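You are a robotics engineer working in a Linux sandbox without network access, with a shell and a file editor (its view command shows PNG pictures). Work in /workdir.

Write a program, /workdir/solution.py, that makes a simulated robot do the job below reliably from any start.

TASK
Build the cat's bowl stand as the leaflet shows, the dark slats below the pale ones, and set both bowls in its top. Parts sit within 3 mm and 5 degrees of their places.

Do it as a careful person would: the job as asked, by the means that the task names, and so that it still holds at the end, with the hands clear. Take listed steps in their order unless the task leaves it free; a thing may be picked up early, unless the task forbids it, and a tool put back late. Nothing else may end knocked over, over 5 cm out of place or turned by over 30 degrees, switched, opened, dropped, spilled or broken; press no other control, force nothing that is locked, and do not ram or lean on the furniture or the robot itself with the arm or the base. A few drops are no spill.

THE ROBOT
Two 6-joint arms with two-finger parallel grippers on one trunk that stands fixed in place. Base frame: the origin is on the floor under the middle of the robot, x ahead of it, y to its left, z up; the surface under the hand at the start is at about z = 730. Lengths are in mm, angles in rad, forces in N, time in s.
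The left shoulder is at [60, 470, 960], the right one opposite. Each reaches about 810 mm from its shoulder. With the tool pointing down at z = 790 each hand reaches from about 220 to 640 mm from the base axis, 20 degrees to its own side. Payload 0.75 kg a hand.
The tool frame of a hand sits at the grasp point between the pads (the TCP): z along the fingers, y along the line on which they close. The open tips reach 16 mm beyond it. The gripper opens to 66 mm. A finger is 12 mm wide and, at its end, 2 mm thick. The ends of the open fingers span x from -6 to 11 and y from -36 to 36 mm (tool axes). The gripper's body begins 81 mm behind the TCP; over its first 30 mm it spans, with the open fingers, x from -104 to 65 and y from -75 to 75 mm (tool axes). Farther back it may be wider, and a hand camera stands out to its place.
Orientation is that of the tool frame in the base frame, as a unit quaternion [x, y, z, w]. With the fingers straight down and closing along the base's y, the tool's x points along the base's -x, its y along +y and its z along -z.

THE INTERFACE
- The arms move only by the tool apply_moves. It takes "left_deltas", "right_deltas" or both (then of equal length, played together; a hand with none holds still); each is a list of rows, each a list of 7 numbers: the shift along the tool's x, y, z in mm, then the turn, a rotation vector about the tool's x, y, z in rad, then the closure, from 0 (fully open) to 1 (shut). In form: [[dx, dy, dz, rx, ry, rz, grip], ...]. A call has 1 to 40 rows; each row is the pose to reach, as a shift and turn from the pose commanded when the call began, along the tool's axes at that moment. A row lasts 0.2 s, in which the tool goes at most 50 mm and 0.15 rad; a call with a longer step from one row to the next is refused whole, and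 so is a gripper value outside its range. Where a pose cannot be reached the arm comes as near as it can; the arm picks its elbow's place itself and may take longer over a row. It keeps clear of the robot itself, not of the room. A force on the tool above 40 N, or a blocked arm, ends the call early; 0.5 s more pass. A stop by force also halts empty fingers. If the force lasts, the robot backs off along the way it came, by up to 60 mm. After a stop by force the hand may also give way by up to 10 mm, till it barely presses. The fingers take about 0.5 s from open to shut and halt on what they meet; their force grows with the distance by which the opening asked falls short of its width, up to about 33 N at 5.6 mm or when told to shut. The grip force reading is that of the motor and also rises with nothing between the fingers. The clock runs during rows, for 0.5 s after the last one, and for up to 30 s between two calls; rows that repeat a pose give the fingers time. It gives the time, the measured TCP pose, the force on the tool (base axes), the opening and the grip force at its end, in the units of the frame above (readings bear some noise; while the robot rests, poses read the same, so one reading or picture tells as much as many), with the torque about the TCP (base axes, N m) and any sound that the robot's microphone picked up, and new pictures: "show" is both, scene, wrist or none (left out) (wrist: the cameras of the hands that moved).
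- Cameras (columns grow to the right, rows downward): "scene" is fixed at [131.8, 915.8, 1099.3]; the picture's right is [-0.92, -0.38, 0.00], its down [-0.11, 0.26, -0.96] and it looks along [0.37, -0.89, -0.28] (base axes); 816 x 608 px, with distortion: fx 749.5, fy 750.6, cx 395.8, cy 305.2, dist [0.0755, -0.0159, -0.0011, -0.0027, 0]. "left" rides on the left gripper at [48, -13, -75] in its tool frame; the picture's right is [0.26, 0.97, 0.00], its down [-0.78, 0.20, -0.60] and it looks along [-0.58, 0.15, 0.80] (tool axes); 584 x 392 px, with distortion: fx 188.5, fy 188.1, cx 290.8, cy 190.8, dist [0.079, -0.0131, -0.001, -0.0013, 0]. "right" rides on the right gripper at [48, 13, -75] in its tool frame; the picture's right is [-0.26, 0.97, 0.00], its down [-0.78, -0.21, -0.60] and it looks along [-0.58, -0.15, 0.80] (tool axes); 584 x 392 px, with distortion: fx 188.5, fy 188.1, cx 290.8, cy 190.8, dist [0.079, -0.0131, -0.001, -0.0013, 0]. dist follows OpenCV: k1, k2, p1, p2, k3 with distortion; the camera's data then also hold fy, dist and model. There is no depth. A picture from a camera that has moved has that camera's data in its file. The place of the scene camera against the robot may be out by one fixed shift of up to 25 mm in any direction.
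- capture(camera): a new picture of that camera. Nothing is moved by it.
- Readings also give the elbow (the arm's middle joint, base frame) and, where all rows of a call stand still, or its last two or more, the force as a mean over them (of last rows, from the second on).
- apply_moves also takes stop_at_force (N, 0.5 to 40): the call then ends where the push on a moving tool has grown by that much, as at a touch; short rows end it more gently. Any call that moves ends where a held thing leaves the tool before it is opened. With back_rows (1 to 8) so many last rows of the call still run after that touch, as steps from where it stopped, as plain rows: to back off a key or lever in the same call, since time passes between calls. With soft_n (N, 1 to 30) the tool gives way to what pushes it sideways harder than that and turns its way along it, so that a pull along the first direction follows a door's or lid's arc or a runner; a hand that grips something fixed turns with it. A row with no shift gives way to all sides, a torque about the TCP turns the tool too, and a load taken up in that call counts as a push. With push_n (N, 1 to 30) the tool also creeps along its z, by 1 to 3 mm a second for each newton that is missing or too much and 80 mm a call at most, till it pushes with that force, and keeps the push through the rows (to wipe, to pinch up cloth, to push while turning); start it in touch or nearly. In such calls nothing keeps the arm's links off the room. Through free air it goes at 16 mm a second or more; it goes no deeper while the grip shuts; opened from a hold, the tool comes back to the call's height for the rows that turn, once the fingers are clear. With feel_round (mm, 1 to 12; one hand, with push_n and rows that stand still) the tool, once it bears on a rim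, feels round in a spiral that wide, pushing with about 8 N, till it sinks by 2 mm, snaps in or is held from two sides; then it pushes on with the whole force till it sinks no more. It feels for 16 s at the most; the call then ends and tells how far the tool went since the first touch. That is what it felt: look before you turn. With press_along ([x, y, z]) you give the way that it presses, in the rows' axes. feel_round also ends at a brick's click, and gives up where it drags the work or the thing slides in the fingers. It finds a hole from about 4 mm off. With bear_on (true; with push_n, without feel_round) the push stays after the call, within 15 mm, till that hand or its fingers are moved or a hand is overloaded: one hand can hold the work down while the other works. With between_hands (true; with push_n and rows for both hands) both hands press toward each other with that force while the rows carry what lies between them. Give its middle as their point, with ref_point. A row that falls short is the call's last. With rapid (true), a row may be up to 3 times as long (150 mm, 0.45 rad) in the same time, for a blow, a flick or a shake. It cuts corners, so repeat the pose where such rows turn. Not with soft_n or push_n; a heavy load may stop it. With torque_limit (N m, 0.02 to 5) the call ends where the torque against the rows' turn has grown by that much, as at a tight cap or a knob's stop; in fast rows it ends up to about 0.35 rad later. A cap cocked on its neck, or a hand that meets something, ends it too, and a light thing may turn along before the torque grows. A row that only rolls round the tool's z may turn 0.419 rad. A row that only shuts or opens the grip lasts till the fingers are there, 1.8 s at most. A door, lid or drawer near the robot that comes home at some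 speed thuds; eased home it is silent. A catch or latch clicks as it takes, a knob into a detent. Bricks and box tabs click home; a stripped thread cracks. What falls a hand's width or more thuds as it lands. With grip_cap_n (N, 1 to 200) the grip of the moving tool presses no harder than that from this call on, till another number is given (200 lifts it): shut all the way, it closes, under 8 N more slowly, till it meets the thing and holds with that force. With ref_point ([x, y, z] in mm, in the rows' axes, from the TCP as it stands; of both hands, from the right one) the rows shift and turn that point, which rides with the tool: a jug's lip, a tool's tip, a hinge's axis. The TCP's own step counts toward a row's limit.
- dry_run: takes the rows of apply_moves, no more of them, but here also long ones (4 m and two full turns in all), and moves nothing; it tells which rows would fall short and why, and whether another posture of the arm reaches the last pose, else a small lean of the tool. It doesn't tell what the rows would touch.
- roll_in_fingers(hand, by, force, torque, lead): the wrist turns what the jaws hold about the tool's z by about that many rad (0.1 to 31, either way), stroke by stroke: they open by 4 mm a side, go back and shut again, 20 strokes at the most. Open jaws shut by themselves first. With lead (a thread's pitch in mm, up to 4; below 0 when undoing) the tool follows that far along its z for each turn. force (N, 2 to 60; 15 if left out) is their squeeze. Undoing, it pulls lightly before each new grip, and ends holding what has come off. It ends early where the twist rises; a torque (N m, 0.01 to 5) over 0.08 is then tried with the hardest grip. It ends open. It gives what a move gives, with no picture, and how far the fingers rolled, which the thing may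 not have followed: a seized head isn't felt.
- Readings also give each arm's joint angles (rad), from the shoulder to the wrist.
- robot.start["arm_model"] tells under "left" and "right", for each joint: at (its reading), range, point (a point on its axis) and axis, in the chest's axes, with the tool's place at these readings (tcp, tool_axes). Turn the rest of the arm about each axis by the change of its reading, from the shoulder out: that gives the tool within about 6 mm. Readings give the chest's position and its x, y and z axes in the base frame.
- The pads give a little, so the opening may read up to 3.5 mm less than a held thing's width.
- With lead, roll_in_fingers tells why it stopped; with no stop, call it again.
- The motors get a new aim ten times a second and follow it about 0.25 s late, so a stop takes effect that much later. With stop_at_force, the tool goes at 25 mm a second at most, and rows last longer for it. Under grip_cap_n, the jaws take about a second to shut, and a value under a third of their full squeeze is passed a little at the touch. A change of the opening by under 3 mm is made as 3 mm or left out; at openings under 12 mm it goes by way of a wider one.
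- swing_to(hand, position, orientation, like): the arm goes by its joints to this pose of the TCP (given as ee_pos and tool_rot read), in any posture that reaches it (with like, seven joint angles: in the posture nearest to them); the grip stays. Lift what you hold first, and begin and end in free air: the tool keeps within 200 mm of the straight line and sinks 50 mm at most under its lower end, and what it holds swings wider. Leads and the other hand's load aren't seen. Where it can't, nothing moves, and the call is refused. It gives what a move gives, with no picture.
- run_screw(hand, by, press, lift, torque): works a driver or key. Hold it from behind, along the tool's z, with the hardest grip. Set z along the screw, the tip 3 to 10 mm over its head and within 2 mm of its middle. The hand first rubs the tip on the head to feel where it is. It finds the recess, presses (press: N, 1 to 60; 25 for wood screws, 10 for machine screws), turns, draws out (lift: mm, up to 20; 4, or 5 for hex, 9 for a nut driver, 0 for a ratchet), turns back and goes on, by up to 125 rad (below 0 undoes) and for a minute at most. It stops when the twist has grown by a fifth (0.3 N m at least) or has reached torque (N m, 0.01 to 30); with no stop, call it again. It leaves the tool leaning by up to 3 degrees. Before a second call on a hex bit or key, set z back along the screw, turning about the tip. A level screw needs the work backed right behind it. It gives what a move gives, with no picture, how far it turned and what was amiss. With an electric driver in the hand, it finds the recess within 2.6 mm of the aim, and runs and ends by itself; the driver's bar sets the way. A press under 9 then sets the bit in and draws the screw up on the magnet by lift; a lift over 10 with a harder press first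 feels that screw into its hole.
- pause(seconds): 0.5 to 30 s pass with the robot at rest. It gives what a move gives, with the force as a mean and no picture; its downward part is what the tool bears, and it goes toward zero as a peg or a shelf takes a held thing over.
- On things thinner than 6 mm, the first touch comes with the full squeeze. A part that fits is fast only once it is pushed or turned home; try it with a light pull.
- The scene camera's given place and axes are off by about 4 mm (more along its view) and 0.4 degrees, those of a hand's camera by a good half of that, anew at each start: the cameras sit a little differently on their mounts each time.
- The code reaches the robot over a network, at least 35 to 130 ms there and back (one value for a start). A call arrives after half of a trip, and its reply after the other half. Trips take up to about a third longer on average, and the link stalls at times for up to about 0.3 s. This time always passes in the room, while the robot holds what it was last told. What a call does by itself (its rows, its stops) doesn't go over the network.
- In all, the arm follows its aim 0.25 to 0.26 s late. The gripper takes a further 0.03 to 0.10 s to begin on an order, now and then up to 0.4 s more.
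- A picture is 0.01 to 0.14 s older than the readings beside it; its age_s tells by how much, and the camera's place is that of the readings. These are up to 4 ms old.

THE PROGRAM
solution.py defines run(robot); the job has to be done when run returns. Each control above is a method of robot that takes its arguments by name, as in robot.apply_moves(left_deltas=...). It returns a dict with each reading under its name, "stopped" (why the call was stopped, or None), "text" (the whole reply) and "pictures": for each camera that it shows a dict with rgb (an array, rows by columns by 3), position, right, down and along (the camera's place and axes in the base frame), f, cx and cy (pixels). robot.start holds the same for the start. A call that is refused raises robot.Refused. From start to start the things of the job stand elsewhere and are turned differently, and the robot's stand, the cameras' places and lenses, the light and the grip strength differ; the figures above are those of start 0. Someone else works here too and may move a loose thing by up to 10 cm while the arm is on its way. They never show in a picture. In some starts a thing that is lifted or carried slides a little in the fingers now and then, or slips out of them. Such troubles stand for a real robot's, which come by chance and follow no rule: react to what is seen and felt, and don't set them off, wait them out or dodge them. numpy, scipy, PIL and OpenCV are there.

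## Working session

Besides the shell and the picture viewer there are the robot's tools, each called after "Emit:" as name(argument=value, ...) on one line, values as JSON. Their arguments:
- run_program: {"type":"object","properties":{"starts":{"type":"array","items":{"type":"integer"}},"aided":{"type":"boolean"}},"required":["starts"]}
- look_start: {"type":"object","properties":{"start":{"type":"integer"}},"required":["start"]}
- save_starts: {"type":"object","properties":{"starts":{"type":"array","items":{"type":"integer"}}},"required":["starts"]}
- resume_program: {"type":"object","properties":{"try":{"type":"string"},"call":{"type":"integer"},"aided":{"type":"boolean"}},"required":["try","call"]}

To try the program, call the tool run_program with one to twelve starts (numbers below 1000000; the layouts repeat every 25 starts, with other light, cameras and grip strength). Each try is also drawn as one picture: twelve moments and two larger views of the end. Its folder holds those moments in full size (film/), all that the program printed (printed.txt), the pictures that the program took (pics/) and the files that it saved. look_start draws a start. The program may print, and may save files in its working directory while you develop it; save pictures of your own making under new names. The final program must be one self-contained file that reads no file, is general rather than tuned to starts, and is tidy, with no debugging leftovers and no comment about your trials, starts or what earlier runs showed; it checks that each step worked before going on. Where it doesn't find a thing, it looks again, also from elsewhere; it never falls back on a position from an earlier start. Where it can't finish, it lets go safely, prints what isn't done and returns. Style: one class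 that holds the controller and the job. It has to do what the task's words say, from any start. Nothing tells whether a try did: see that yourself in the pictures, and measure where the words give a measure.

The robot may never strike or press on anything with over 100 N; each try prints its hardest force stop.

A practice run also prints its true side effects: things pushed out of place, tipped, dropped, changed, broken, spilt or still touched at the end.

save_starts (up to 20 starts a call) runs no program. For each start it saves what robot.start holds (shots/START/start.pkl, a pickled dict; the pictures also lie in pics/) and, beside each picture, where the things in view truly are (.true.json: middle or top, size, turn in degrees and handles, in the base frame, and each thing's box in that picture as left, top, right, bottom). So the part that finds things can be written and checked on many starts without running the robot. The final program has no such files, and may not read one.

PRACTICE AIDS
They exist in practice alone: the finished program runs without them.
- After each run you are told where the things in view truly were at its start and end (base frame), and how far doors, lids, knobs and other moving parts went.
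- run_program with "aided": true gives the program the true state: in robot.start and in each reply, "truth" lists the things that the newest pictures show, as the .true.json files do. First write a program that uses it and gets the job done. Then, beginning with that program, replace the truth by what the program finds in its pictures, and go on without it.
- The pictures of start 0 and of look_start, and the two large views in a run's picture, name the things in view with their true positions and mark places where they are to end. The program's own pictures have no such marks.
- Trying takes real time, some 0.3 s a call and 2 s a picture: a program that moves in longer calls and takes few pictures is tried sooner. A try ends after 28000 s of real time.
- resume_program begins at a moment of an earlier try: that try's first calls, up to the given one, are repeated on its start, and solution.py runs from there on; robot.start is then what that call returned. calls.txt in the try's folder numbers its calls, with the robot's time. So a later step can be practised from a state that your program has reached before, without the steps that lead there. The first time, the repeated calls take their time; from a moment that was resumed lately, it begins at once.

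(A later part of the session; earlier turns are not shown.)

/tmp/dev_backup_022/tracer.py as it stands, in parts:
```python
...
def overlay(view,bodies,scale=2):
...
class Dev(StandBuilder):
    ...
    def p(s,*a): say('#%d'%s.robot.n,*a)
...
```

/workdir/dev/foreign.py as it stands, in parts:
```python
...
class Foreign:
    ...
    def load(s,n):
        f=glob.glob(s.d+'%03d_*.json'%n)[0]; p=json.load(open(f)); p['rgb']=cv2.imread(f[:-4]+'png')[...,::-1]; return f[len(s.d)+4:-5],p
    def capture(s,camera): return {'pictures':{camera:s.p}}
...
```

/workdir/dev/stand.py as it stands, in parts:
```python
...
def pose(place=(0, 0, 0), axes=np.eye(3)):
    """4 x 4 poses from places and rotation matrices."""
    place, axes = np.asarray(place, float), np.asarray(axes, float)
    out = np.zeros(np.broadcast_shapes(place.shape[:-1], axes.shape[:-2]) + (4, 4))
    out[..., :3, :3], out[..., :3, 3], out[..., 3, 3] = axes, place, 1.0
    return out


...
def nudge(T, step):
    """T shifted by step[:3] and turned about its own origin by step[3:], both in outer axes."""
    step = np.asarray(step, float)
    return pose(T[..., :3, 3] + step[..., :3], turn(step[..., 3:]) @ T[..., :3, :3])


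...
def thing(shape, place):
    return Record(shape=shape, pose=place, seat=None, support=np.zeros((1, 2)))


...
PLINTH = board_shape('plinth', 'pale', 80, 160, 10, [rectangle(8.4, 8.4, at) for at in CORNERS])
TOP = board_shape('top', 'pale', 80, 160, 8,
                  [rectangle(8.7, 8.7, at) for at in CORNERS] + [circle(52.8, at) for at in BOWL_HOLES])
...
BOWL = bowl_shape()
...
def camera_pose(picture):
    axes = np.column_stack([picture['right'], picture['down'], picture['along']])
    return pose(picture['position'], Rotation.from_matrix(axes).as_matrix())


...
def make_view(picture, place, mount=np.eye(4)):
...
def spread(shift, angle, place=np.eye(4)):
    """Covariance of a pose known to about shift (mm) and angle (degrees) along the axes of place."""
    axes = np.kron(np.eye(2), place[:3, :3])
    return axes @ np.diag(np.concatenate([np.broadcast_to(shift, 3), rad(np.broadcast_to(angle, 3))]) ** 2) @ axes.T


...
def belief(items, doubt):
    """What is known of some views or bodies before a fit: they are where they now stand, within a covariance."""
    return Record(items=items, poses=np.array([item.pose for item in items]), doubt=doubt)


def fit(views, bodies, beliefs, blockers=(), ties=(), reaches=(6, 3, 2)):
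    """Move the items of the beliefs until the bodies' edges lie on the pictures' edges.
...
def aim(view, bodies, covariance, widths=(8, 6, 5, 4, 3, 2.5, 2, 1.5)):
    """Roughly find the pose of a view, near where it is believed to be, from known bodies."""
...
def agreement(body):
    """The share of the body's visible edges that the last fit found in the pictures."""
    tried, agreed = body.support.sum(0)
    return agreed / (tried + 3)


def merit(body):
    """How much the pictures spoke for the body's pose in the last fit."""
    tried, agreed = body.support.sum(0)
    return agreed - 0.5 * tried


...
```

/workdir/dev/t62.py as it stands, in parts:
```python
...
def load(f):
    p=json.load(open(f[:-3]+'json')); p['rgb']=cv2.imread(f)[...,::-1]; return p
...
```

View /workdir/runs/026_start142/film.png

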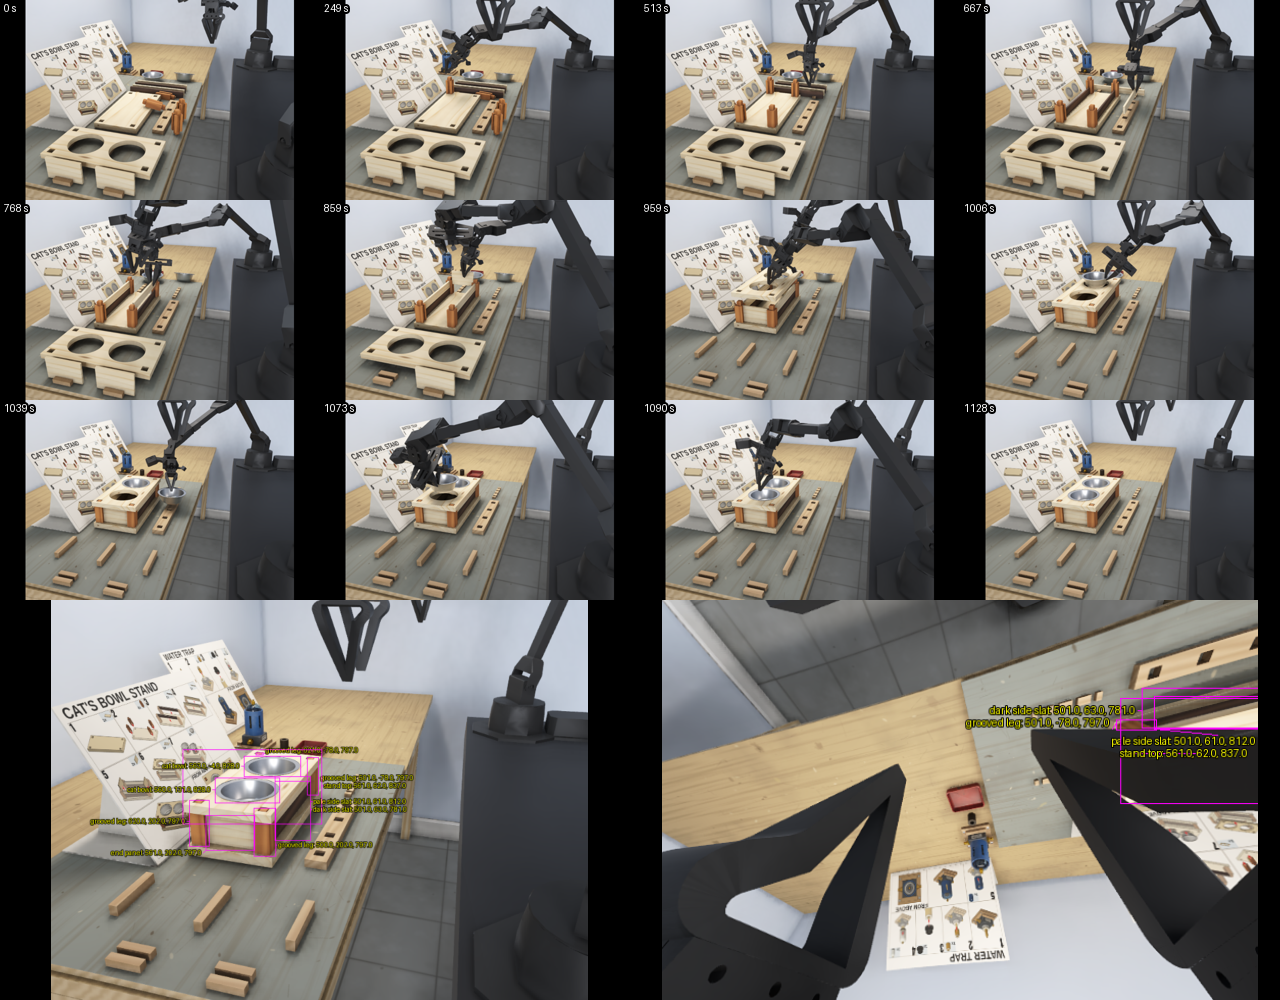

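```bash
cd /workdir/dev; export OMP_NUM_THREADS=1 OPENBLAS_NUM_THREADS=1; cat endtruth.py; for r in 022 023 025; do python endtruth.py $r; done; ls ../runs/026_start142/pics | grep png | tail -14; grep -n "BOWL" vis.py | head -20; grep -n "def bowl_shape" -A32 vis.py
```

```text
"""endtruth.py RUN: last logged truth of each seated thing against the plinth"""
import sys,glob,pickle,numpy as np
from rig import read_log
np.set_printoptions(precision=1,suppress=True,linewidth=200)
for d in sorted(glob.glob('/workdir/runs/%s*'%sys.argv[1])):
    T=[r['truth'] for nm,k,r in read_log(d) if nm=='capture' and not isinstance(r,str) and r.get('truth')]
    T=[t for t in T if any('plinth' in x['name'] for x in t)]
    if not T: continue
    pl=next(x for x in T[-1] if 'plinth' in x['name']); a=np.radians((pl['yaw']+180)%180-90); R=np.array([[np.cos(a),np.sin(a),0],[-np.sin(a),np.cos(a),0],[0,0,1]])
    print(d.split('/')[-1],' '.join('%s%s'%(x['name'].split()[-1],R@(np.array(x['centre'])-pl['centre'])) for x in T[-1] if 'bowl' in x['name'] or 'top' in x['name']))
022_start108 top[ 0.  0. 84.] bowl[ 0. 65. 75.] bowl[ -1. -65.  75.] board[35.  0. -8.] leaflet[206.   0. 122.]
022_start109 top[ 0.  0. 84.] bowl[  1. -64.  75.] bowl[ 0. 66. 75.] board[35.  0. -8.] leaflet[206.   0. 122.]
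022_start110 top[ 1.  0. 84.] bowl[ 2. 66. 75.] bowl[  0. -66.  75.] board[37.  1. -8.] leaflet[208.   1. 122.]
022_start111 top[ 0.  0. 84.] bowl[ 0.2 66.  75. ] bowl[ -0.2 -66.   75. ] board[34.  -0.6 -8. ] leaflet[205.   -3.6 122. ]
022_start112 top[ 0.  0. 84.] bowl[ 1. 67. 75.] bowl[  0. -64.  75.] board[35.  0. -8.] leaflet[206.   0. 122.]
022_start113 top[-40. 298.  15.] bowl[-123. -467.    7.] bowl[  30. -385.   10.] board[35.  0. -8.] leaflet[206.   0. 122.]
022_start114 top[ 0.  0. 84.] bowl[ -1. -67.  75.] bowl[ 0. 68. 75.] board[35.  0. -8.] leaflet[206.   0. 122.]
022_start115 top[ 0.  0. 84.] bowl[  2. -66.  75.] bowl[-2. 66. 75.] board[34.  0. -8.] leaflet[205.   0. 122.]
023_start113 top[ 0.  0. 84.] bowl[  0.8 -66.   75. ] bowl[ 0.2 66.  75. ] board[34.  -0.6 -8. ] leaflet[205.   -3.6 122. ]
023_start116 top[ 0.  0. 84.] bowl[  0. -64.  75.] bowl[ 0. 65. 75.] board[35.  0. -8.] leaflet[206.   0. 122.]
023_start117 top[ 0.  0. 84.] bowl[  1. -66.  75.] bowl[ 1. 65. 75.] board[36.  0. -8.] leaflet[207.   0. 122.]
023_start118 top[-1. -1. 84.] bowl[  0. -64.  75.] bowl[ 0. 66. 75.] board[35.  0. -8.] leaflet[206.   0. 122.]
023_start119 top[ 0.  0. 84.] bowl[ 1. 65. 75.] bowl[  2. -67.  75.] board[35.  0. -8.] leaflet[206.   0. 122.]
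023_start120 top[ 0.  0. 84.] bowl[ 1.1 65.  75. ] bowl[  0.9 -64.   75. ] board[35.  -1.6 -8. ] leaflet[206.   -4.6 122. ]
023_start121 top[ 0.  0. 84.] bowl[  2. -66.  75.] bowl[-1. 65. 75.] board[35.  0. -8.] leaflet[206.   0. 122.]
023_start122 top[-1.  0. 84.] bowl[  0. -65.  75.] bowl[ 0. 67. 75.] board[35. -1. -8.] leaflet[206.  -1. 122.]
025_start127 top[ 0.  0. 84.] bowl[ 0. 65. 75.] bowl[  0. -64.  75.] board[36.  0. -8.] leaflet[207.   0. 122.]
025_start129 top[ 0.  0. 84.] bowl[-1. 66. 75.] bowl[  0. -65.  75.] board[35.  0. -8.] leaflet[206.   0. 122.]
025_start131 top[ 0. -1. 84.] bowl[ 1. 65. 75.] bowl[  2. -66.  75.] board[35.  0. -8.] leaflet[206.   0. 122.]
025_start132 top[ 0.  0. 84.] bowl[ 0. 66. 75.] bowl[ -1. -65.  75.] board[35.  0. -8.] leaflet[206.   0. 122.]
025_start133 top[ 0.  0. 84.] bowl[ 1. 65. 75.] bowl[ -1. -66.  75.] board[35.  0. -8.] leaflet[206.   0. 122.]
025_start134 top[-1.  0. 84.] bowl[ 1. 66. 75.] bowl[  0. -65.  75.] board[35.  0. -8.] leaflet[206.   0. 122.]
025_start135 top[ 0.  0. 84.] bowl[ 0. 67. 75.] bowl[  0. -67.  75.] board[35.  0. -8.] leaflet[206.   0. 122.]
025_start136 top[ 0.  0. 84.] bowl[ 1. 65. 75.] bowl[  0. -64.  75.] board[36. -1. -8.] leaflet[207.  -1. 122.]
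626_left.png
627_scene.png
633_left.png
634_scene.png
635_left.png
636_scene.png
638_left.png
639_scene.png
646_left.png
647_scene.png
649_left.png
650_scene.png
657_left.png
658_scene.png
92:                      [rim, outline_edges(circle(BOWL_MOUTH)[::-1], -1)],
107:BOWL_HOLES = np.array([(0, -66.0), (0, 66.0)])
108:BOWL_MOUTH = 48.6
112:                  [rectangle(8.7, 8.7, at) for at in CORNERS] + [circle(52.8, at) for at in BOWL_HOLES])
118:BOWL = bowl_shape()
120:KIT = ((PLINTH, 1), (RACK, 1), (TOP, 1), (LEG, 4), (DARK_SLAT, 2), (PALE_SLAT, 2), (PANEL, 2), (BOWL, 2))
87:def bowl_shape(outer=57.6, bead=0.7, base=39.0, height=39.0):
88-    """About the middle of the bead that runs round its flange."""
89-    rim = outline_edges(circle(outer), bead)
90-    return make_shape('bowl', 'steel',
91-                      [box((-x, x), (-y, y), (-height, -2)) for x, y in ((base, 18), (18, base), (31, 31))],
92-                      [rim, outline_edges(circle(BOWL_MOUTH)[::-1], -1)],
93-                      [np.vstack([rim[:, 0], outline_edges(circle(base), -height)[:, 0]])])
94-
95-
96-def solid(*boxes):
97-    """A shape that only hides and hinders."""
98-    return make_shape('link', 'plain', [box(*b) for b in boxes], [])
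99-
100-
101-def thing(shape, place):
102-    return Record(shape=shape, pose=place, seat=None, support=np.zeros((1, 2)))
103-
104-
105-# The kit, in mm. The long sides of plinth, top, rack, slats and panels run along their y.
106-CORNERS = rectangle(60.0, 140.0)
107-BOWL_HOLES = np.array([(0, -66.0), (0, 66.0)])
108-BOWL_MOUTH = 48.6
109-RACK_HOLES = np.array([(0, y) for y in (-108.0, -36.0, 36.0, 108.0)])
110-PLINTH = board_shape('plinth', 'pale', 80, 160, 10, [rectangle(8.4, 8.4, at) for at in CORNERS])
111-TOP = board_shape('top', 'pale', 80, 160, 8,
112-                  [rectangle(8.7, 8.7, at) for at in CORNERS] + [circle(52.8, at) for at in BOWL_HOLES])
113-RACK = board_shape('rack', 'pale', 20, 135, 8, [rectangle(9.2, 9.2, at) for at in RACK_HOLES])
114-LEG = leg_shape()
115-PALE_SLAT = board_shape('pale slat', 'pale', 4, 130.5, 16, bevel=1.2)
116-DARK_SLAT = board_shape('dark slat', 'dark', 4, 130.5, 16, bevel=1.5)
117-PANEL = board_shape('end panel', 'pale', 4, 50.5, 31.5, bevel=1.2)
118-BOWL = bowl_shape()
119-SLABS = (DARK_SLAT, PALE_SLAT, PANEL)
```

```bash
cd /workdir/dev; export OMP_NUM_THREADS=1 OPENBLAS_NUM_THREADS=1; python - <<'EOF'
import cv2,numpy as np
d='/workdir/runs/026_start142/pics/'
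ims=[cv2.resize(cv2.imread(d+'%d_left.png'%n)[:260,100:500],None,fx=2,fy=2,interpolation=cv2.INTER_CUBIC) for n in (635,638,646,649,657,633)]
for i,n in zip(ims,(635,638,646,649,657,633)): cv2.putText(i,str(n),(5,25),0,0.9,(0,0,255),2)
cv2.imwrite('/workdir/v/a.png',np.vstack([np.hstack(ims[k:k+2]) for k in (0,2,4)]))
EOF
```

```text
(no output)
```

View /workdir/v/a.png

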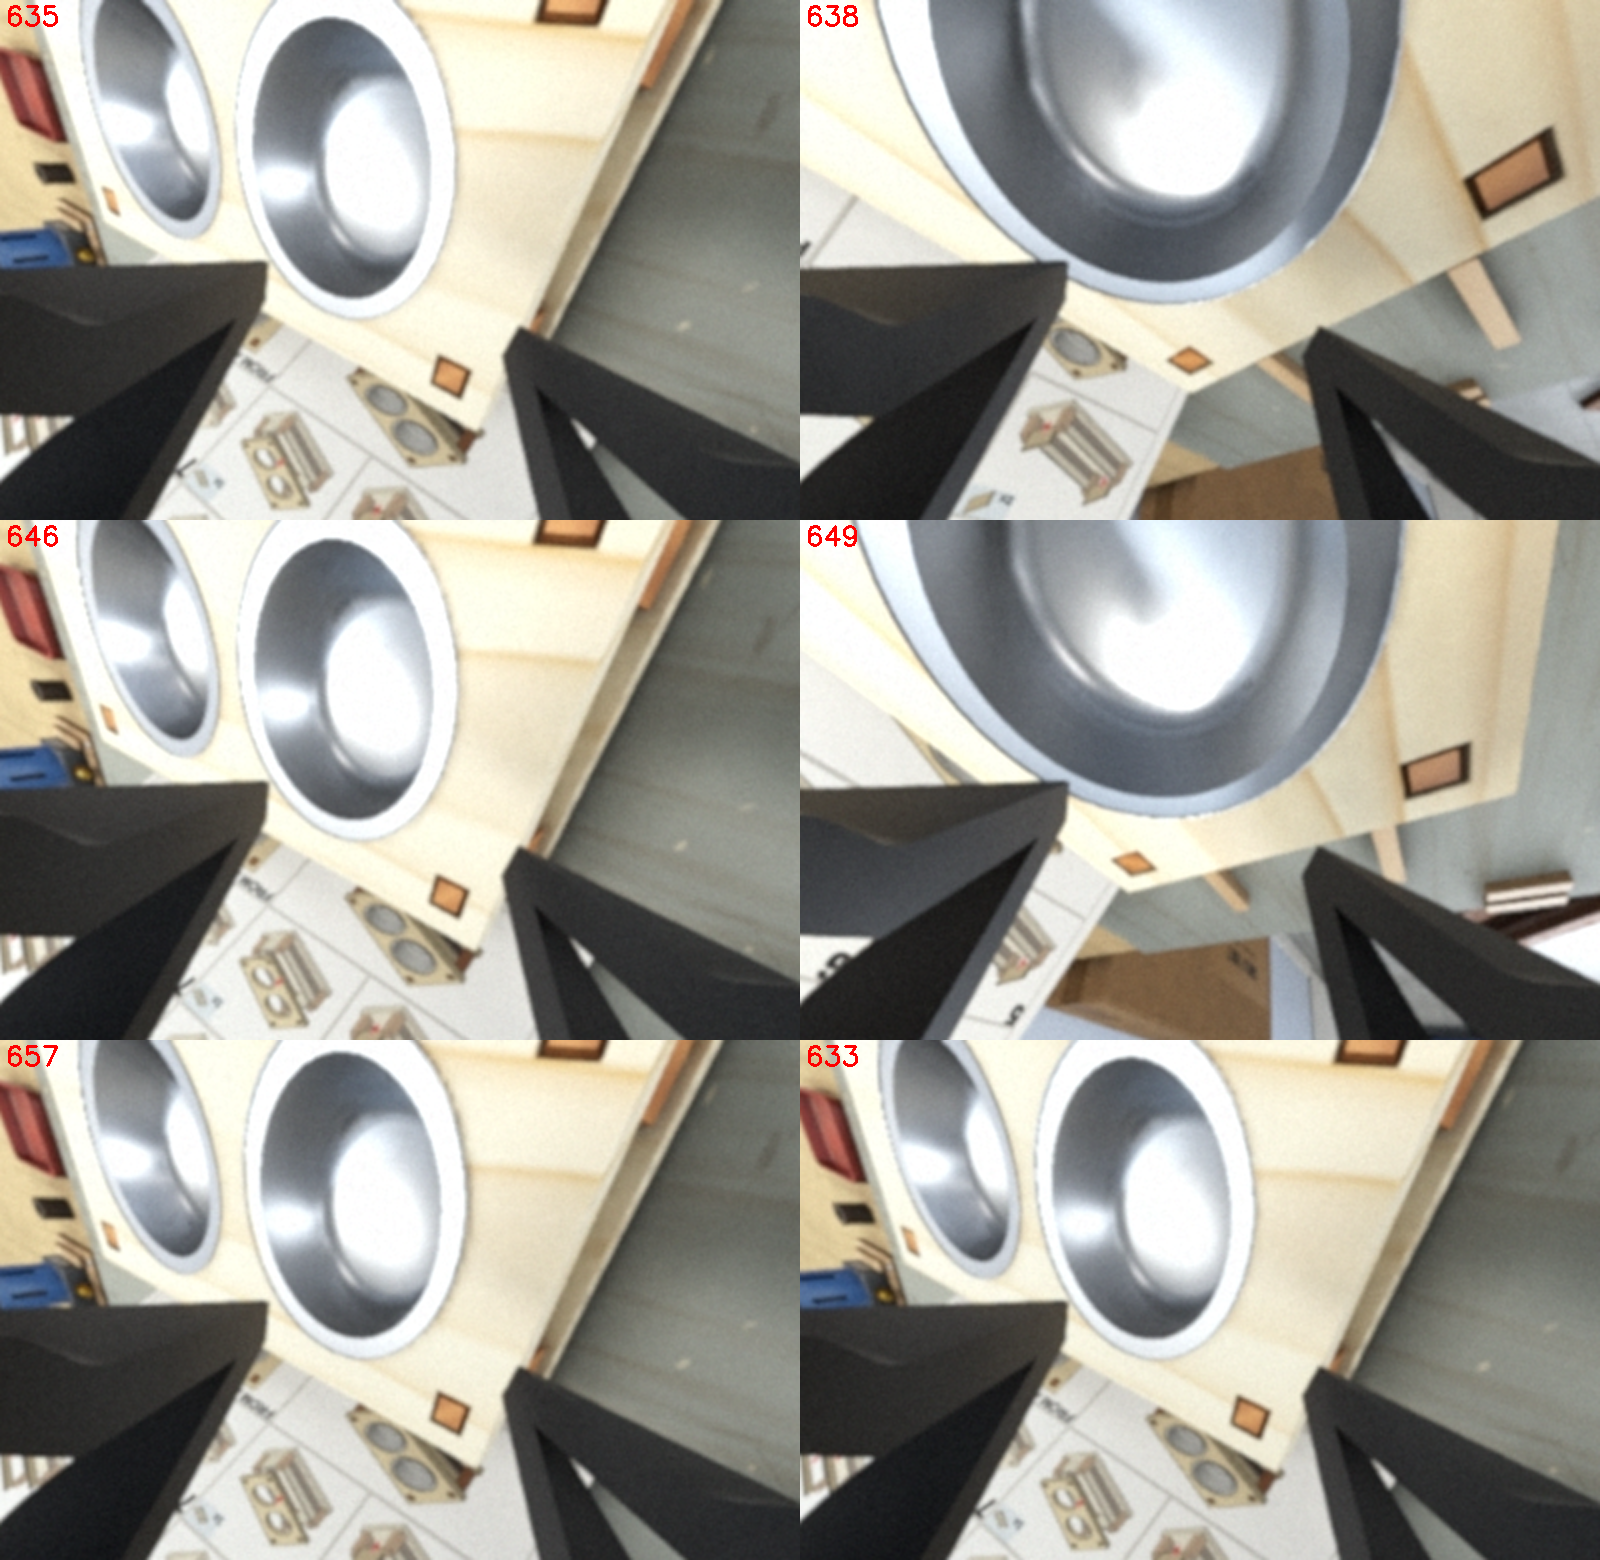

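```bash
cd /workdir/dev; export OMP_NUM_THREADS=1 OPENBLAS_NUM_THREADS=1; grep -n "^def make_view" -A22 vis.py; grep -n "^def belief" -A8 vis.py; grep -n "^def fit" -A62 vis.py; grep -n "^def aim" -A14 vis.py; cat t9.py
```

```text
203:def make_view(picture, place, mount=np.eye(4)):
204-    rgb = np.asarray(picture['rgb'], np.float32)
205-    f, centre = (picture['f'], picture.get('fy', picture['f'])), (picture['cx'], picture['cy'])
206-    free = np.zeros(rgb.shape[:2], np.float32)
207-    free[3:-3, 3:-3] = 1
208-    return Record(rgb=rgb, f=f, centre=centre, dist=np.asarray(picture.get('dist', np.zeros(5)), float),
209-                  field=1.15 * (centre[0] ** 2 + centre[1] ** 2) / f[0] ** 2, pose=place, mount=mount, free=free,
210-                  robot=[], distances=None)
211-
212-
213-def blocked(eye, points, bodies, margin=0.35):
214-    """Which points are hidden from the eye by the bodies' boxes (shrunk by the margin)."""
215-    hidden = np.zeros(len(points), bool)
216-    for body in bodies:
217-        back = inverse(body.pose)
218-        start = carry(back, eye[None])[0]
219-        way = carry(back, points) - start
220-        way = 1 / np.where(np.abs(way) < 1e-6, 1e-6, way)
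221-        rows = np.flatnonzero(~hidden)
222-        for boxes in (body.shape.bounds[None], body.shape.boxes):
223-            low = (boxes[:, None, 0] + margin - start) * way[rows]
224-            high = (boxes[:, None, 1] - margin - start) * way[rows]
225-            enter, leave = np.minimum(low, high).max(2), np.maximum(low, high).min(2)
335:def belief(items, doubt):
336-    """What is known of some views or bodies before a fit: they are where they now stand, within a covariance."""
337-    return Record(items=items, poses=np.array([item.pose for item in items]), doubt=doubt)
338-
339-
340-def fit(views, bodies, beliefs, blockers=(), ties=(), reaches=(6, 3, 2)):
341-    """Move the items of the beliefs until the bodies' edges lie on the pictures' edges.
342-
343-    A tie (view, body, pose, covariance) draws a body to a pose in that view's frame. Leaves in each belief
340:def fit(views, bodies, beliefs, blockers=(), ties=(), reaches=(6, 3, 2)):
341-    """Move the items of the beliefs until the bodies' edges lie on the pictures' edges.
342-
343-    A tie (view, body, pose, covariance) draws a body to a pose in that view's frame. Leaves in each belief
344-    the doubt that is left, and in each body its support: per view, the points tried and those that agree.
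345-    """
346-    loose = [item for known in beliefs for item in known.items]
347-    slot = {id(item): slice(6 * k, 6 * k + 6) for k, item in enumerate(loose)}
348-    firmness = block_diag(np.zeros((0, 0)), *[np.linalg.inv(known.doubt) for known in beliefs])
349-    blockers = list(bodies) + [b for b in blockers if not among(b, bodies)]
350-    for reach in reaches:
351-        pairs = [(view, body, edge_points(view, body, blockers)) for view in views for body in bodies]
352-        pairs = [(view, body, find_steps(view, body, found, reach)) for view, body, found in pairs if len(found.at)]
353-        for view, body, found in pairs:
354-            found.weight = np.where(crowded(found), 0.2, 1.0) * np.minimum(found.size / 5, 1) * \
355-                np.where(found.rim | (body.shape.bevel == 0), 1.0, 0.4)
356-        for width in np.maximum(reach * np.array([0.6, 0.45, 0.3, 0.22, 0.22]), 0.5):
357-            normal = firmness.copy()
358-            pull = firmness @ np.ravel([gap(place, item.pose) for known in beliefs
359-                                        for place, item in zip(known.poses, known.items)])
360-
361-            def add(parts, weight, error):
362-                parts = [(slot[id(item)], slope) for item, slope in parts if id(item) in slot]
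363-                for rows, slope in parts:
364-                    weighted = slope.T * weight if weight.ndim == 1 else slope.T @ weight
365-                    pull[rows] += weighted @ error
366-                    for columns, other in parts:
367-                        normal[rows, columns] += weighted @ other
368-
369-            for view, body, held, doubt in ties:
370-                back = np.kron(np.eye(2), view.pose[:3, :3].T)
371-                lever = leverage(body.pose[:3, 3] - view.pose[:3, 3])
372-                error = gap(held, inverse(view.pose) @ body.pose)
373-                add([(body, back), (view, -back @ lever)], np.linalg.inv(doubt), error)
374-            for view, body, found in pairs:
375-                world = carry(body.pose, found.points)
376-                moved = np.sum((pixels(view, world + np.vstack([np.zeros(3), 0.01 * np.eye(3)])[:, None]) - found.at)
377-                               * found.across, -1) / found.zoom
378-                slope = np.clip((moved[1:] - moved[0]).T / 0.01, -20, 20)
379-                errors = found.offset - moved[0][:, None]
380-                belief = found.strength * np.exp(-0.5 * (errors / width) ** 2)
381-                total = belief.sum(1)
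382-                found.error = (belief * errors).sum(1) / np.maximum(total, 1e-9)
383-                found.agree = total / (total + 0.25)
384-                found.slopes = [(body, np.hstack([slope, np.cross(world - body.pose[:3, 3], slope)])),
385-                                (view, -np.hstack([slope, np.cross(world - view.pose[:3, 3], slope)]))]
386-                # The points of one edge share an error, so together they count for no more than that allows.
387-                weight, line = found.weight * found.agree / width ** 2, body.shape.lines[found.row]
388-                shared = (0.25 ** 2 + (found.scale * (0.22 + 0.2 * body.shape.bevel)) ** 2) / found.zoom ** 2
389-                add(found.slopes, weight / (1 + np.bincount(line, weight * shared)[line]), found.error)
390-            step = np.linalg.solve(normal, pull)
391-            for item in loose:
392-                item.pose = nudge(item.pose, step[slot[id(item)]])
393-    for body in bodies:
394-        body.support = np.zeros((len(views), 2))
395-    for view, body, found in pairs:
396-        agreed = found.weight @ np.minimum(found.agree / 0.65, 1)
397-        body.support[[view is other for other in views]] = found.weight.sum(), agreed
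398-    left = np.linalg.inv(normal)
399-    for known in beliefs:
400-        rows = slice(slot[id(known.items[0])].start, slot[id(known.items[-1])].stop)
401-        known.left = left[rows, rows]
402-
463:def aim(view, bodies, covariance, widths=(8, 6, 5, 4, 3, 2.5, 2, 1.5)):
464-    """Roughly find the pose of a view, near where it is believed to be, from known bodies."""
465-    parts = [(body, template(view, body, bodies, 120)) for body in bodies]
466-    points = np.vstack([carry(body.pose, part[0]) for body, part in parts])
467-    along = np.vstack([part[1] @ body.pose[:3, :3].T for body, part in parts])
468-    signed = np.concatenate([part[2] for _, part in parts])
469-
470-    def score(steps, width):
471-        near, seen = match(view, inverse(nudge(view.pose, steps) @ view.mount), points, along, signed, width)
472-        return np.sum(near + 0.35 * ~seen, 1)
473-
474-    if len(points):
475-        view.pose = nudge(view.pose, anneal(score, covariance, widths))
476-
477-
import sys,time; sys.path.insert(0,'/workdir/dev')
from dbg import *
from rig import *
def replay(d,main='survey',cls=StandBuilder,stop=None):
    b=cls(Replay(d,stop))
    try: getattr(b,main)()
    except End as e: print('end',e)
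    return b
if __name__=='__main__':
    b=replay('runs/007_start14')
    sheet([draw(v,[b.plinth],1,(0,0,584,290)) for v in b.views[9:]],3)
```

```bash
cd /workdir/dev; export OMP_NUM_THREADS=1 OPENBLAS_NUM_THREADS=1; cat > t68.py <<'EOF'
"""t68.py RUN_startS x y pics...: bowls against the top, each hand picture by itself"""
from snap import *
import json,cv2
d='/workdir/runs/'+sys.argv[1]+'/pics/'; c=np.array([float(sys.argv[2]),float(sys.argv[3]),0]); ims=[]
for n in map(int,sys.argv[4:]):
    f=glob.glob(d+'%03d_*.json'%n)[0]; p=json.load(open(f)); p['rgb']=cv2.imread(f[:-4]+'png')[...,::-1]
    v=make_view(p,camera_pose(p)); v.arm=None
    if 'scene' not in f: v.free[v.rgb.max(2)<62]=0; v.free=cv2.erode(v.free,np.ones((5,5)))
    res=[]
    for k in range(4):
        v.pose=camera_pose(p)
        top=thing(TOP,pose(c+[0,0,837])); bowls=[thing(BOWL,pose(c+[0,y,846])) for y in (-66,66)]; pl=thing(PLINTH,pose(c+[0,0,755]))
        v.pose=nudge(v.pose,np.random.default_rng(k).normal(size=6)*np.repeat([3,.01],3))
        D=spread(14,3); aim(v,[top,*bowls],D)
        fit([v],[top,*bowls],[belief([v],D)]+[belief([b],spread((2.5,2.5,.15),.15)) for b in bowls],[pl],reaches=(5,3,2,2))
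        res.append((merit(top)+sum(map(merit,bowls)),[round(agreement(t),2) for t in (top,*bowls)],[(b.pose[:3,3]-c-[0,y,846]).round(1) for b,y in zip(bowls,(-66,66))],overlay(v,[top,*bowls],2)[:520,200:1000]))
    r=max(res,key=lambda r:r[0]); print(n,f[-10:-5],r[1],*r[2]); ims.append(r[3])
cv2.imwrite('/workdir/v/a.png',np.vstack([np.hstack(ims[k:k+2]) for k in range(0,len(ims)-1,2)]))
EOF
timeout 500 python t68.py 026_start142 561 62 635 638 646 649 657 658
```

```text
635 _left [np.float64(0.43), np.float64(0.76), np.float64(0.86)] [ 2.2 -2.5  0.1] [-0.2 -2.4  0.1]
638 _left [np.float64(0.48), np.float64(0.0), np.float64(0.89)] [0. 0. 0.] [ 3.7 -3.1 -0.2]
646 _left [np.float64(0.46), np.float64(0.76), np.float64(0.84)] [ 2.1 -5.1  0. ] [-0.8 -3.8  0.2]
649 _left [np.float64(0.47), np.float64(0.0), np.float64(0.94)] [0. 0. 0.] [ 5.  -0.3 -0. ]
657 _left [np.float64(0.42), np.float64(0.78), np.float64(0.7)] [ 1.4 -5.9  0. ] [-2.  -2.   0.2]
658 scene [np.float64(0.67), np.float64(0.83), np.float64(0.88)] [ 2.4 -1.3  0. ] [ 0.2  1.9 -0. ]
```

```bash
cd /workdir/dev; export OMP_NUM_THREADS=1 OPENBLAS_NUM_THREADS=1; grep -n "off_centre" -A5 tracer.py; for f in ../runs/02[235]_start*/trace.txt; do echo "$f $(grep -i 'off\b\|PUT .* bowl\|PUSH' $f | cut -c1-60 | sed 's/ \[.*h.*\/l.*//' | tr '\n' ' ')"; done | cut -c9-330
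```

```text
98:    def off_centre(s,arm,bowl):
99:        o=super().off_centre(arm,bowl); T=s.robot.last.get('truth') or []; tr=''
100-        if s.tp:
101-            R=spin(EZ,-rad((s.tp['yaw']+180)%180-90))[:2,:2]
102-            tr=min((R@(np.array(t['centre'])-s.tp['centre'])[:2]-bowl.seat.local[:2,3] for t in T if 'cat bowl' in t['name']),key=np.linalg.norm,default='')
103-        s.p('  OFF',arm.name,(-o[:2]).round(1),'truth',tr,'%.2f'%agreement(bowl),tl(s.true_tool(arm))); return o
104-    def set_down(s,arm):
022_start108/trace.txt #512 PUT right bowl #529   OFF right #532   OFF right #540   OFF right #573 PUT left bowl #590   OFF left 
022_start109/trace.txt #452 PUT right bowl #470   OFF right #500 PUT left bowl #517   OFF left #520   OFF left #528   OFF left 
022_start110/trace.txt #521 PUT right bowl #538   OFF right #570 PUT left bowl #587   OFF left #590   OFF left #598   OFF left 
022_start111/trace.txt #512 PUT right bowl #529   OFF right #560 PUT left bowl #577   OFF left #580   OFF left #588   OFF left 
022_start112/trace.txt #627 PUT right bowl #644   OFF right #674 PUT left bowl #691   OFF left 
022_start113/trace.txt 
022_start114/trace.txt #376 PUT right bowl #394   OFF right #398   OFF left #407   OFF right #438 PUT left bowl #456   OFF left #459   OFF left #467   OFF left 
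022_start115/trace.txt #477 PUT right bowl #495   OFF right #525 PUT left bowl #542   OFF left 
023_start113/trace.txt #466 PUT right bowl #483   OFF right #486   OFF right #494   OFF right #497   OFF right #505   OFF right #536 PUT left bowl #553   OFF left 
023_start116/trace.txt #455 PUT right bowl #473   OFF right #476   OFF right #484   OFF right #487   OFF right #495   OFF right #525 PUT left bowl #542   OFF left 
023_start117/trace.txt #549 PUT right bowl #566   OFF right #596 PUT left bowl #613   OFF left 
023_start118/trace.txt #504 PUT right bowl #521   OFF right #551 PUT left bowl #568   OFF left 
023_start119/trace.txt #619 PUT right bowl #636   OFF right #667 PUT left bowl #684   OFF left 
023_start120/trace.txt #451 PUT right bowl #468   OFF right #471   OFF right #479   OFF right #509 PUT left bowl #526   OFF left 
023_start121/trace.txt #478 PUT right bowl #495   OFF right #526 PUT left bowl #543   OFF left 
023_start122/trace.txt #427 PUT right bowl #445   OFF right #475 PUT left bowl #492   OFF left 
025_start127/trace.txt #487 PUT right bowl #504   OFF right #536 PUT left bowl #553   OFF left 
025_start129/trace.txt #483 PUT right bowl #500   OFF right #533 PUT left bowl #550   OFF left #553   OFF left #561   OFF left 
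025_start131/trace.txt #464 PUT right bowl #481   OFF right #484   OFF right #492   OFF right #523 PUT left bowl #540   OFF left #543   OFF left #551   OFF left 
025_start132/trace.txt #536 PUT right bowl #553   OFF right #645 PUT left bowl #662   OFF left #665   OFF left #673   OFF left 
025_start133/trace.txt #472 PUT right bowl #489   OFF right #492   OFF right #500   OFF right #531 PUT left bowl #548   OFF left #551   OFF left #559   OFF left 
025_start134/trace.txt #394 PUT right bowl #411   OFF right #415   OFF left #424   OFF right #454 PUT left bowl #471   OFF left 
025_start135/trace.txt #500 PUT right bowl #517   OFF right #549 PUT left bowl #566   OFF left #569   OFF left #577   OFF left 
025_start136/trace.txt #540 PUT right bowl #557   OFF right #589 PUT left bowl #606   OFF left 
```

View /workdir/v/a.png

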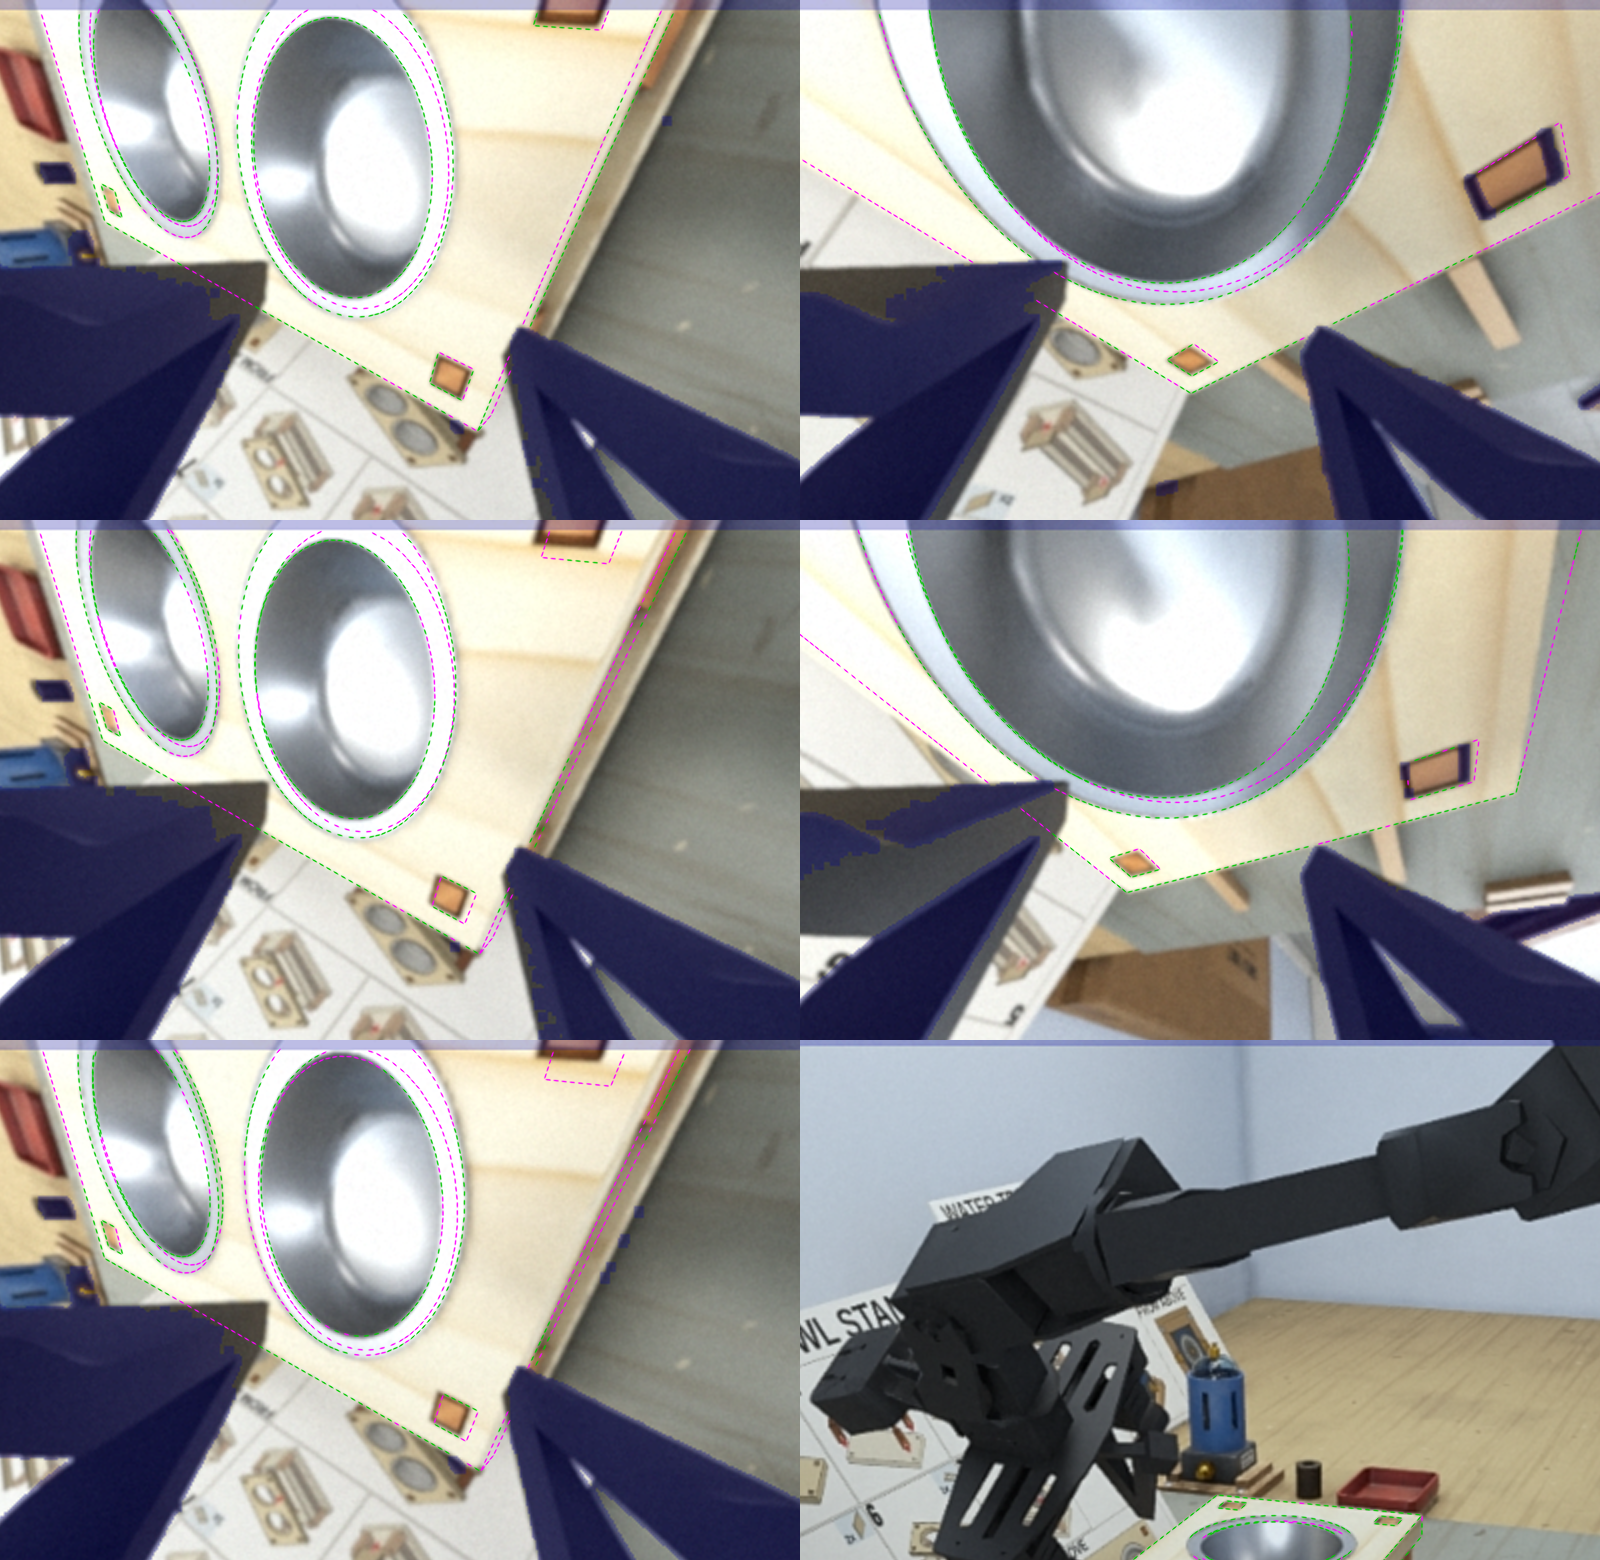

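```bash
cd /workdir/dev; export OMP_NUM_THREADS=1 OPENBLAS_NUM_THREADS=1; for f in ../runs/02[235]_start*/trace.txt; do echo "$(echo $f | cut -c9-20) $(grep 'OFF' $f | sed 's/#[0-9]* *OFF //; s/truth //; s/ 0\.[0-9][0-9] .*//; s/right/r/; s/left/l/' | tr '\n' ';' | tr -s ' ')"; done; grep -n "^def edge_points" -A42 vis.py; sed -n 1,62p vis.py
```

```text
022_start108 r [-0.6 1.9] [-1. 2.];r [-0.3 3. ] [-1. 2.];r [-0.5 1.2] [-1. 1.];l [-0.1 -1. ] [ 0. -1.];
022_start109 r [0. 0.8] [0. 1.];l [ 2. -0.2] [2. 0.];l [ 3.2 -0.3] [2. 0.];l [0.1 0.2] [0. 0.];
022_start110 r [-0.3 -0.1] [0. 0.];l [-1.2 -2.6] [ 0. -3.];l [-1.4 -2.5] [ 0. -3.];l [0.8 0.3] [2. 0.];
022_start111 r [1.1 0. ] [-0.15 -0.01];l [1.4 1.2] [2.17 0.97];l [2.6 0.8] [2.17 0.97];l [0.3 0.1] [0.15 0.01];
022_start112 r [-0.1 1.3] [0. 2.];l [0.6 1.7] [1. 1.];
022_start113 
022_start114 r [0.6 1.9] [0. 2.];l [0.5 1.5] [0. 2.];r [-0.3 -1. ] [-1. -1.];l [ 0.1 -2.1] [ 0. -2.];l [ 0.1 -2.8] [ 0. -2.];l [-0.3 1.3] [0. 2.];
022_start115 r [ 1.6 -0.4] [2. 0.];l [-0.9 -0.9] [-2. 0.];
023_start113 r [ 1.6 -1.1] [ 1.83 -1.04];r [ 1.7 -3. ] [ 1.83 -1.04];r [ 1.3 -1.8] [;r [ 1.4 -3.1] [;r [ 0.9 -1.3] [;l [ 0.3 -0.8] [0.15 0.01];
023_start116 r [-0.2 -3.2] [ 0. -1.];r [ 0.6 -2.5] [ 0. -1.];r [0.2 2.2] [0. 3.];r [0.5 2.8] [0. 3.];r [-0.1 1.8] [0. 2.];l [-0.4 -0.6] [ 0. -1.];
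023_start117 r [ 1.3 -0.8] [ 1. -1.];l [ 0.9 -1.4] [ 1. -1.];
023_start118 r [0.3 1.6] [0. 2.];l [0.4 0.1] [0. 0.];
023_start119 r [ 1.7 -0.3] [ 2. -1.];l [ 1. -0.9] [ 1. -1.];
023_start120 r [-1. -1.9] [-1.19 -1.99];r [-1.2 -2.9] [-1.19 -1.99];r [0.6 1.5] [0.88 1.97];l [ 0.5 -0.7] [ 1.13 -1.01];
023_start121 r [ 1.7 -0.4] [2. 0.];l [-0.3 -1.3] [-1. -1.];
023_start122 r [0.7 0.7] [0. 1.];l [0.8 1. ] [0. 1.];
025_start127 r [0.4 1.5] [0. 2.];l [ 0.1 -1. ] [ 0. -1.];
025_start129 r [-0.2 0.6] [0. 1.];l [-1.3 -2. ] [-2. -2.];l [-1.3 -1.8] [-2. -2.];l [-0.3 -0.6] [-1. 0.];
025_start131 r [1.9 0.2] [2. 0.];r [ 1.9 -0.1] [2. 0.];r [1.9 0.2] [2. 0.];l [ 1.3 -1.6] [ 2. -2.];l [ 0.9 -1.4] [ 2. -2.];l [ 0.6 -1. ] [ 1. -1.];
025_start132 r [-0.6 0.8] [-1. 1.];l [-2.2 -1.8] [-1. -1.];l [-2.3 -2.3] [-1. -1.];l [ 0.1 -0.4] [0. 0.];
025_start133 r [-1.7 1.6] [-2. 1.];r [-1.6 1.9] [-2. 1.];r [-0.5 0.5] [-1. 0.];l [ 1.4 -1.8] [ 2. -2.];l [ 1.4 -2.4] [ 2. -2.];l [ 0.9 -1.2] [ 1. -1.];
025_start134 r [1.6 1.7] [1. 2.];l [1.4 1.7] [1. 2.];r [0.9 1.2] [0. 1.];l [1. 0.2] [1. 0.];
025_start135 r [ 0.4 -1.2] [ 0. -1.];l [-0.2 -2.1] [ 0. -2.];l [-0.2 -2.2] [ 0. -2.];l [0.1 0.7] [0. 1.];
025_start136 r [-0.1 1.4] [0. 2.];l [ 0.7 -0.7] [ 1. -1.];
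235:def edge_points(view, body, blockers=(), spacing=5.0):
236-    """Points on the body's visible edges, with the way across the edge in the picture."""
237-    camera = view.pose @ view.mount
238-    local = inverse(camera) @ body.pose
239-    eye = inverse(local)[:3, 3]
240-    edges = body.shape.edges
241-    facing = np.einsum('nij,nj->ni', edges[:, 2:], unit(eye - edges[:, 0])) > 0
242-    dull = facing.all(1) & ((edges[:, 2:] @ body.pose[2, :3]).max(1) < 0.6) & (body.shape.bevel > 0)
243-    rows = np.flatnonzero(facing.any(1) & ~dull)
244-    ends = project(view, carry(local, edges[rows, :2].reshape(-1, 3))).reshape(-1, 2, 2)
245-    length = np.where(ends.min((1, 2)) > -900, np.linalg.norm(ends[:, 1] - ends[:, 0], axis=1), 0)
246-    count = np.where(length > 2.5, np.maximum(np.round(length / spacing), 1), 0).astype(int)
247-    piece = np.repeat(np.arange(len(rows)), count)
248-    share = (np.arange(len(piece)) - np.repeat(np.cumsum(count) - count, count) + 0.5) / count[piece]
249-    row = rows[piece]
250-    along = edges[row, 1] - edges[row, 0]
251-    points = edges[row, 0] + share[:, None] * along
252-    at = project(view, carry(local, points))
253-    keep = sample(view.free, at) > 0.99
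254-    keep[keep] = ~blocked(camera[:3, 3], carry(body.pose, points[keep]),
255-                          [body] + [b for b in blockers if b is not body] + view.robot)
256-    row, points, at, along, piece = row[keep], points[keep], at[keep], unit(along[keep]), piece[keep]
257-    if body.shape.bevel:
258-        # Of a bevel one sees the border that stands out farther or, within the outline, the lower one.
259-        first, second = edges[row, 2], edges[row, 3]
260-        side = np.cross(along, points - eye)
261-        share = np.abs(np.sum(first * side, 1)) > np.abs(np.sum(second * side, 1))
262-        share = np.where(facing[row].all(1), (second - first) @ body.pose[2, :3] > 0, share)[:, None] * 1.0
263-        points = points - body.shape.bevel * (share * second + (1 - share) * first)
264-        at = project(view, carry(local, points))
265-    tangent = unit(project(view, carry(local, points + 0.05 * along)) - at)
266-    across = tangent[:, ::-1] * (1, -1)
267-    # The way across points out of the face that is seen; of two, out of the upper one.
268-    up = edges[row, 2:] @ body.pose[2, :3]
269-    which = np.argmax(facing[row] * (2 + up), 1)
270-    face, other = edges[row, 2 + which], edges[row, 3 - which]
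271-    outward = other - face * np.sum(other * face, 1, keepdims=True)
272-    across[np.sum((project(view, carry(local, points + 0.05 * outward)) - at) * across, 1) < 0] *= -1
273-    nudged = project(view, carry(local, points + 0.01 * np.eye(3)[:, None]))
274-    scale = 100 * np.linalg.norm(np.sum((nudged - at) * across, -1), axis=0)
275-    return Record(points=points, at=at, across=across, rim=~facing[row].all(1), row=row,
276-                  scale=np.minimum(scale, 8), zoom=np.clip(scale / 1.5, 1, 3),
277-                  lit=up[np.arange(len(row)), which] > 0.8, size=(length / np.maximum(count, 1))[piece])
from types import SimpleNamespace as Record
import cv2
from scipy.spatial import cKDTree
from geo import *

# ---------------------------------------------------------------- shapes
# A shape has boxes (what it hides), hulls (what it may touch) and edges (what a camera sees
# of it). An edge is a row of its two ends and the outward normals of the faces that meet at it.


def box(x, y, z):
    return np.array([x, y, z], float).T


def outline_edges(corners, z, side=1):
    """Edges round a level face that looks up (side 1) or down; a hole runs clockwise."""
    a = np.column_stack([corners, np.full(len(corners), z)])
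    b = np.roll(a, -1, 0)
    return np.stack([a, b, np.tile(side * EZ, (len(a), 1)), unit(np.cross(b - a, EZ))], 1)


def upright_edges(corners, low, high):
    ring = outline_edges(corners, low)
    return np.stack([ring[:, 0], ring[:, 0] + (high - low) * EZ, ring[:, 3], np.roll(ring[:, 3], 1, 0)], 1)


def prism_edges(corners, low, high):
    return np.concatenate([outline_edges(corners, high), outline_edges(corners, low, -1),
                           upright_edges(corners, low, high)])


def rectangle(x, y, at=(0, 0)):
    return np.array([[x, y], [-x, y], [-x, -y], [x, -y]]) + at


def circle(radius, at=(0, 0), count=48):
    angle = np.arange(count) * 2 * np.pi / count
    return radius * np.column_stack([np.cos(angle), np.sin(angle)]) + at


def box_points(span, spacing=1e3):
    """Points on the faces of a box; its corners, if they may lie far apart."""
    grid = np.stack(np.meshgrid(*[np.linspace(a, b, int((b - a) / spacing) + 2) for a, b in span.T]), -1).reshape(-1, 3)
    return grid[(grid[:, None] == span).any((1, 2))]


def make_shape(name, kind, boxes, edges, hulls=None, bevel=0.0):
    pieces, lines = [], []
    for line, (a, b, first, second) in enumerate(np.concatenate(edges) if edges else ()):
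        cuts = np.linspace(a, b, int(np.ceil(np.linalg.norm(b - a) / 32)) + 1)
        pieces += [(p, q, first, second) for p, q in zip(cuts, cuts[1:])]
        lines += [line] * (len(cuts) - 1)
    boxes = np.array(boxes)
    return Record(name=name, kind=kind, bevel=bevel, boxes=boxes, edges=np.array(pieces), lines=np.array(lines),
                  hulls=hulls or [box_points(b) for b in boxes],
                  bounds=np.array([boxes[:, 0].min(0), boxes[:, 1].max(0)]),
                  points=np.vstack(hulls or [box_points(b, 14) for b in boxes]))


def board_shape(name, kind, x, y, z, holes=(), bevel=0.0):
    """A slab about its middle, with half sizes x, y, z and holes in its upper face."""
    return make_shape(name, kind, [box((-x, x), (-y, y), (-z, z))],
```

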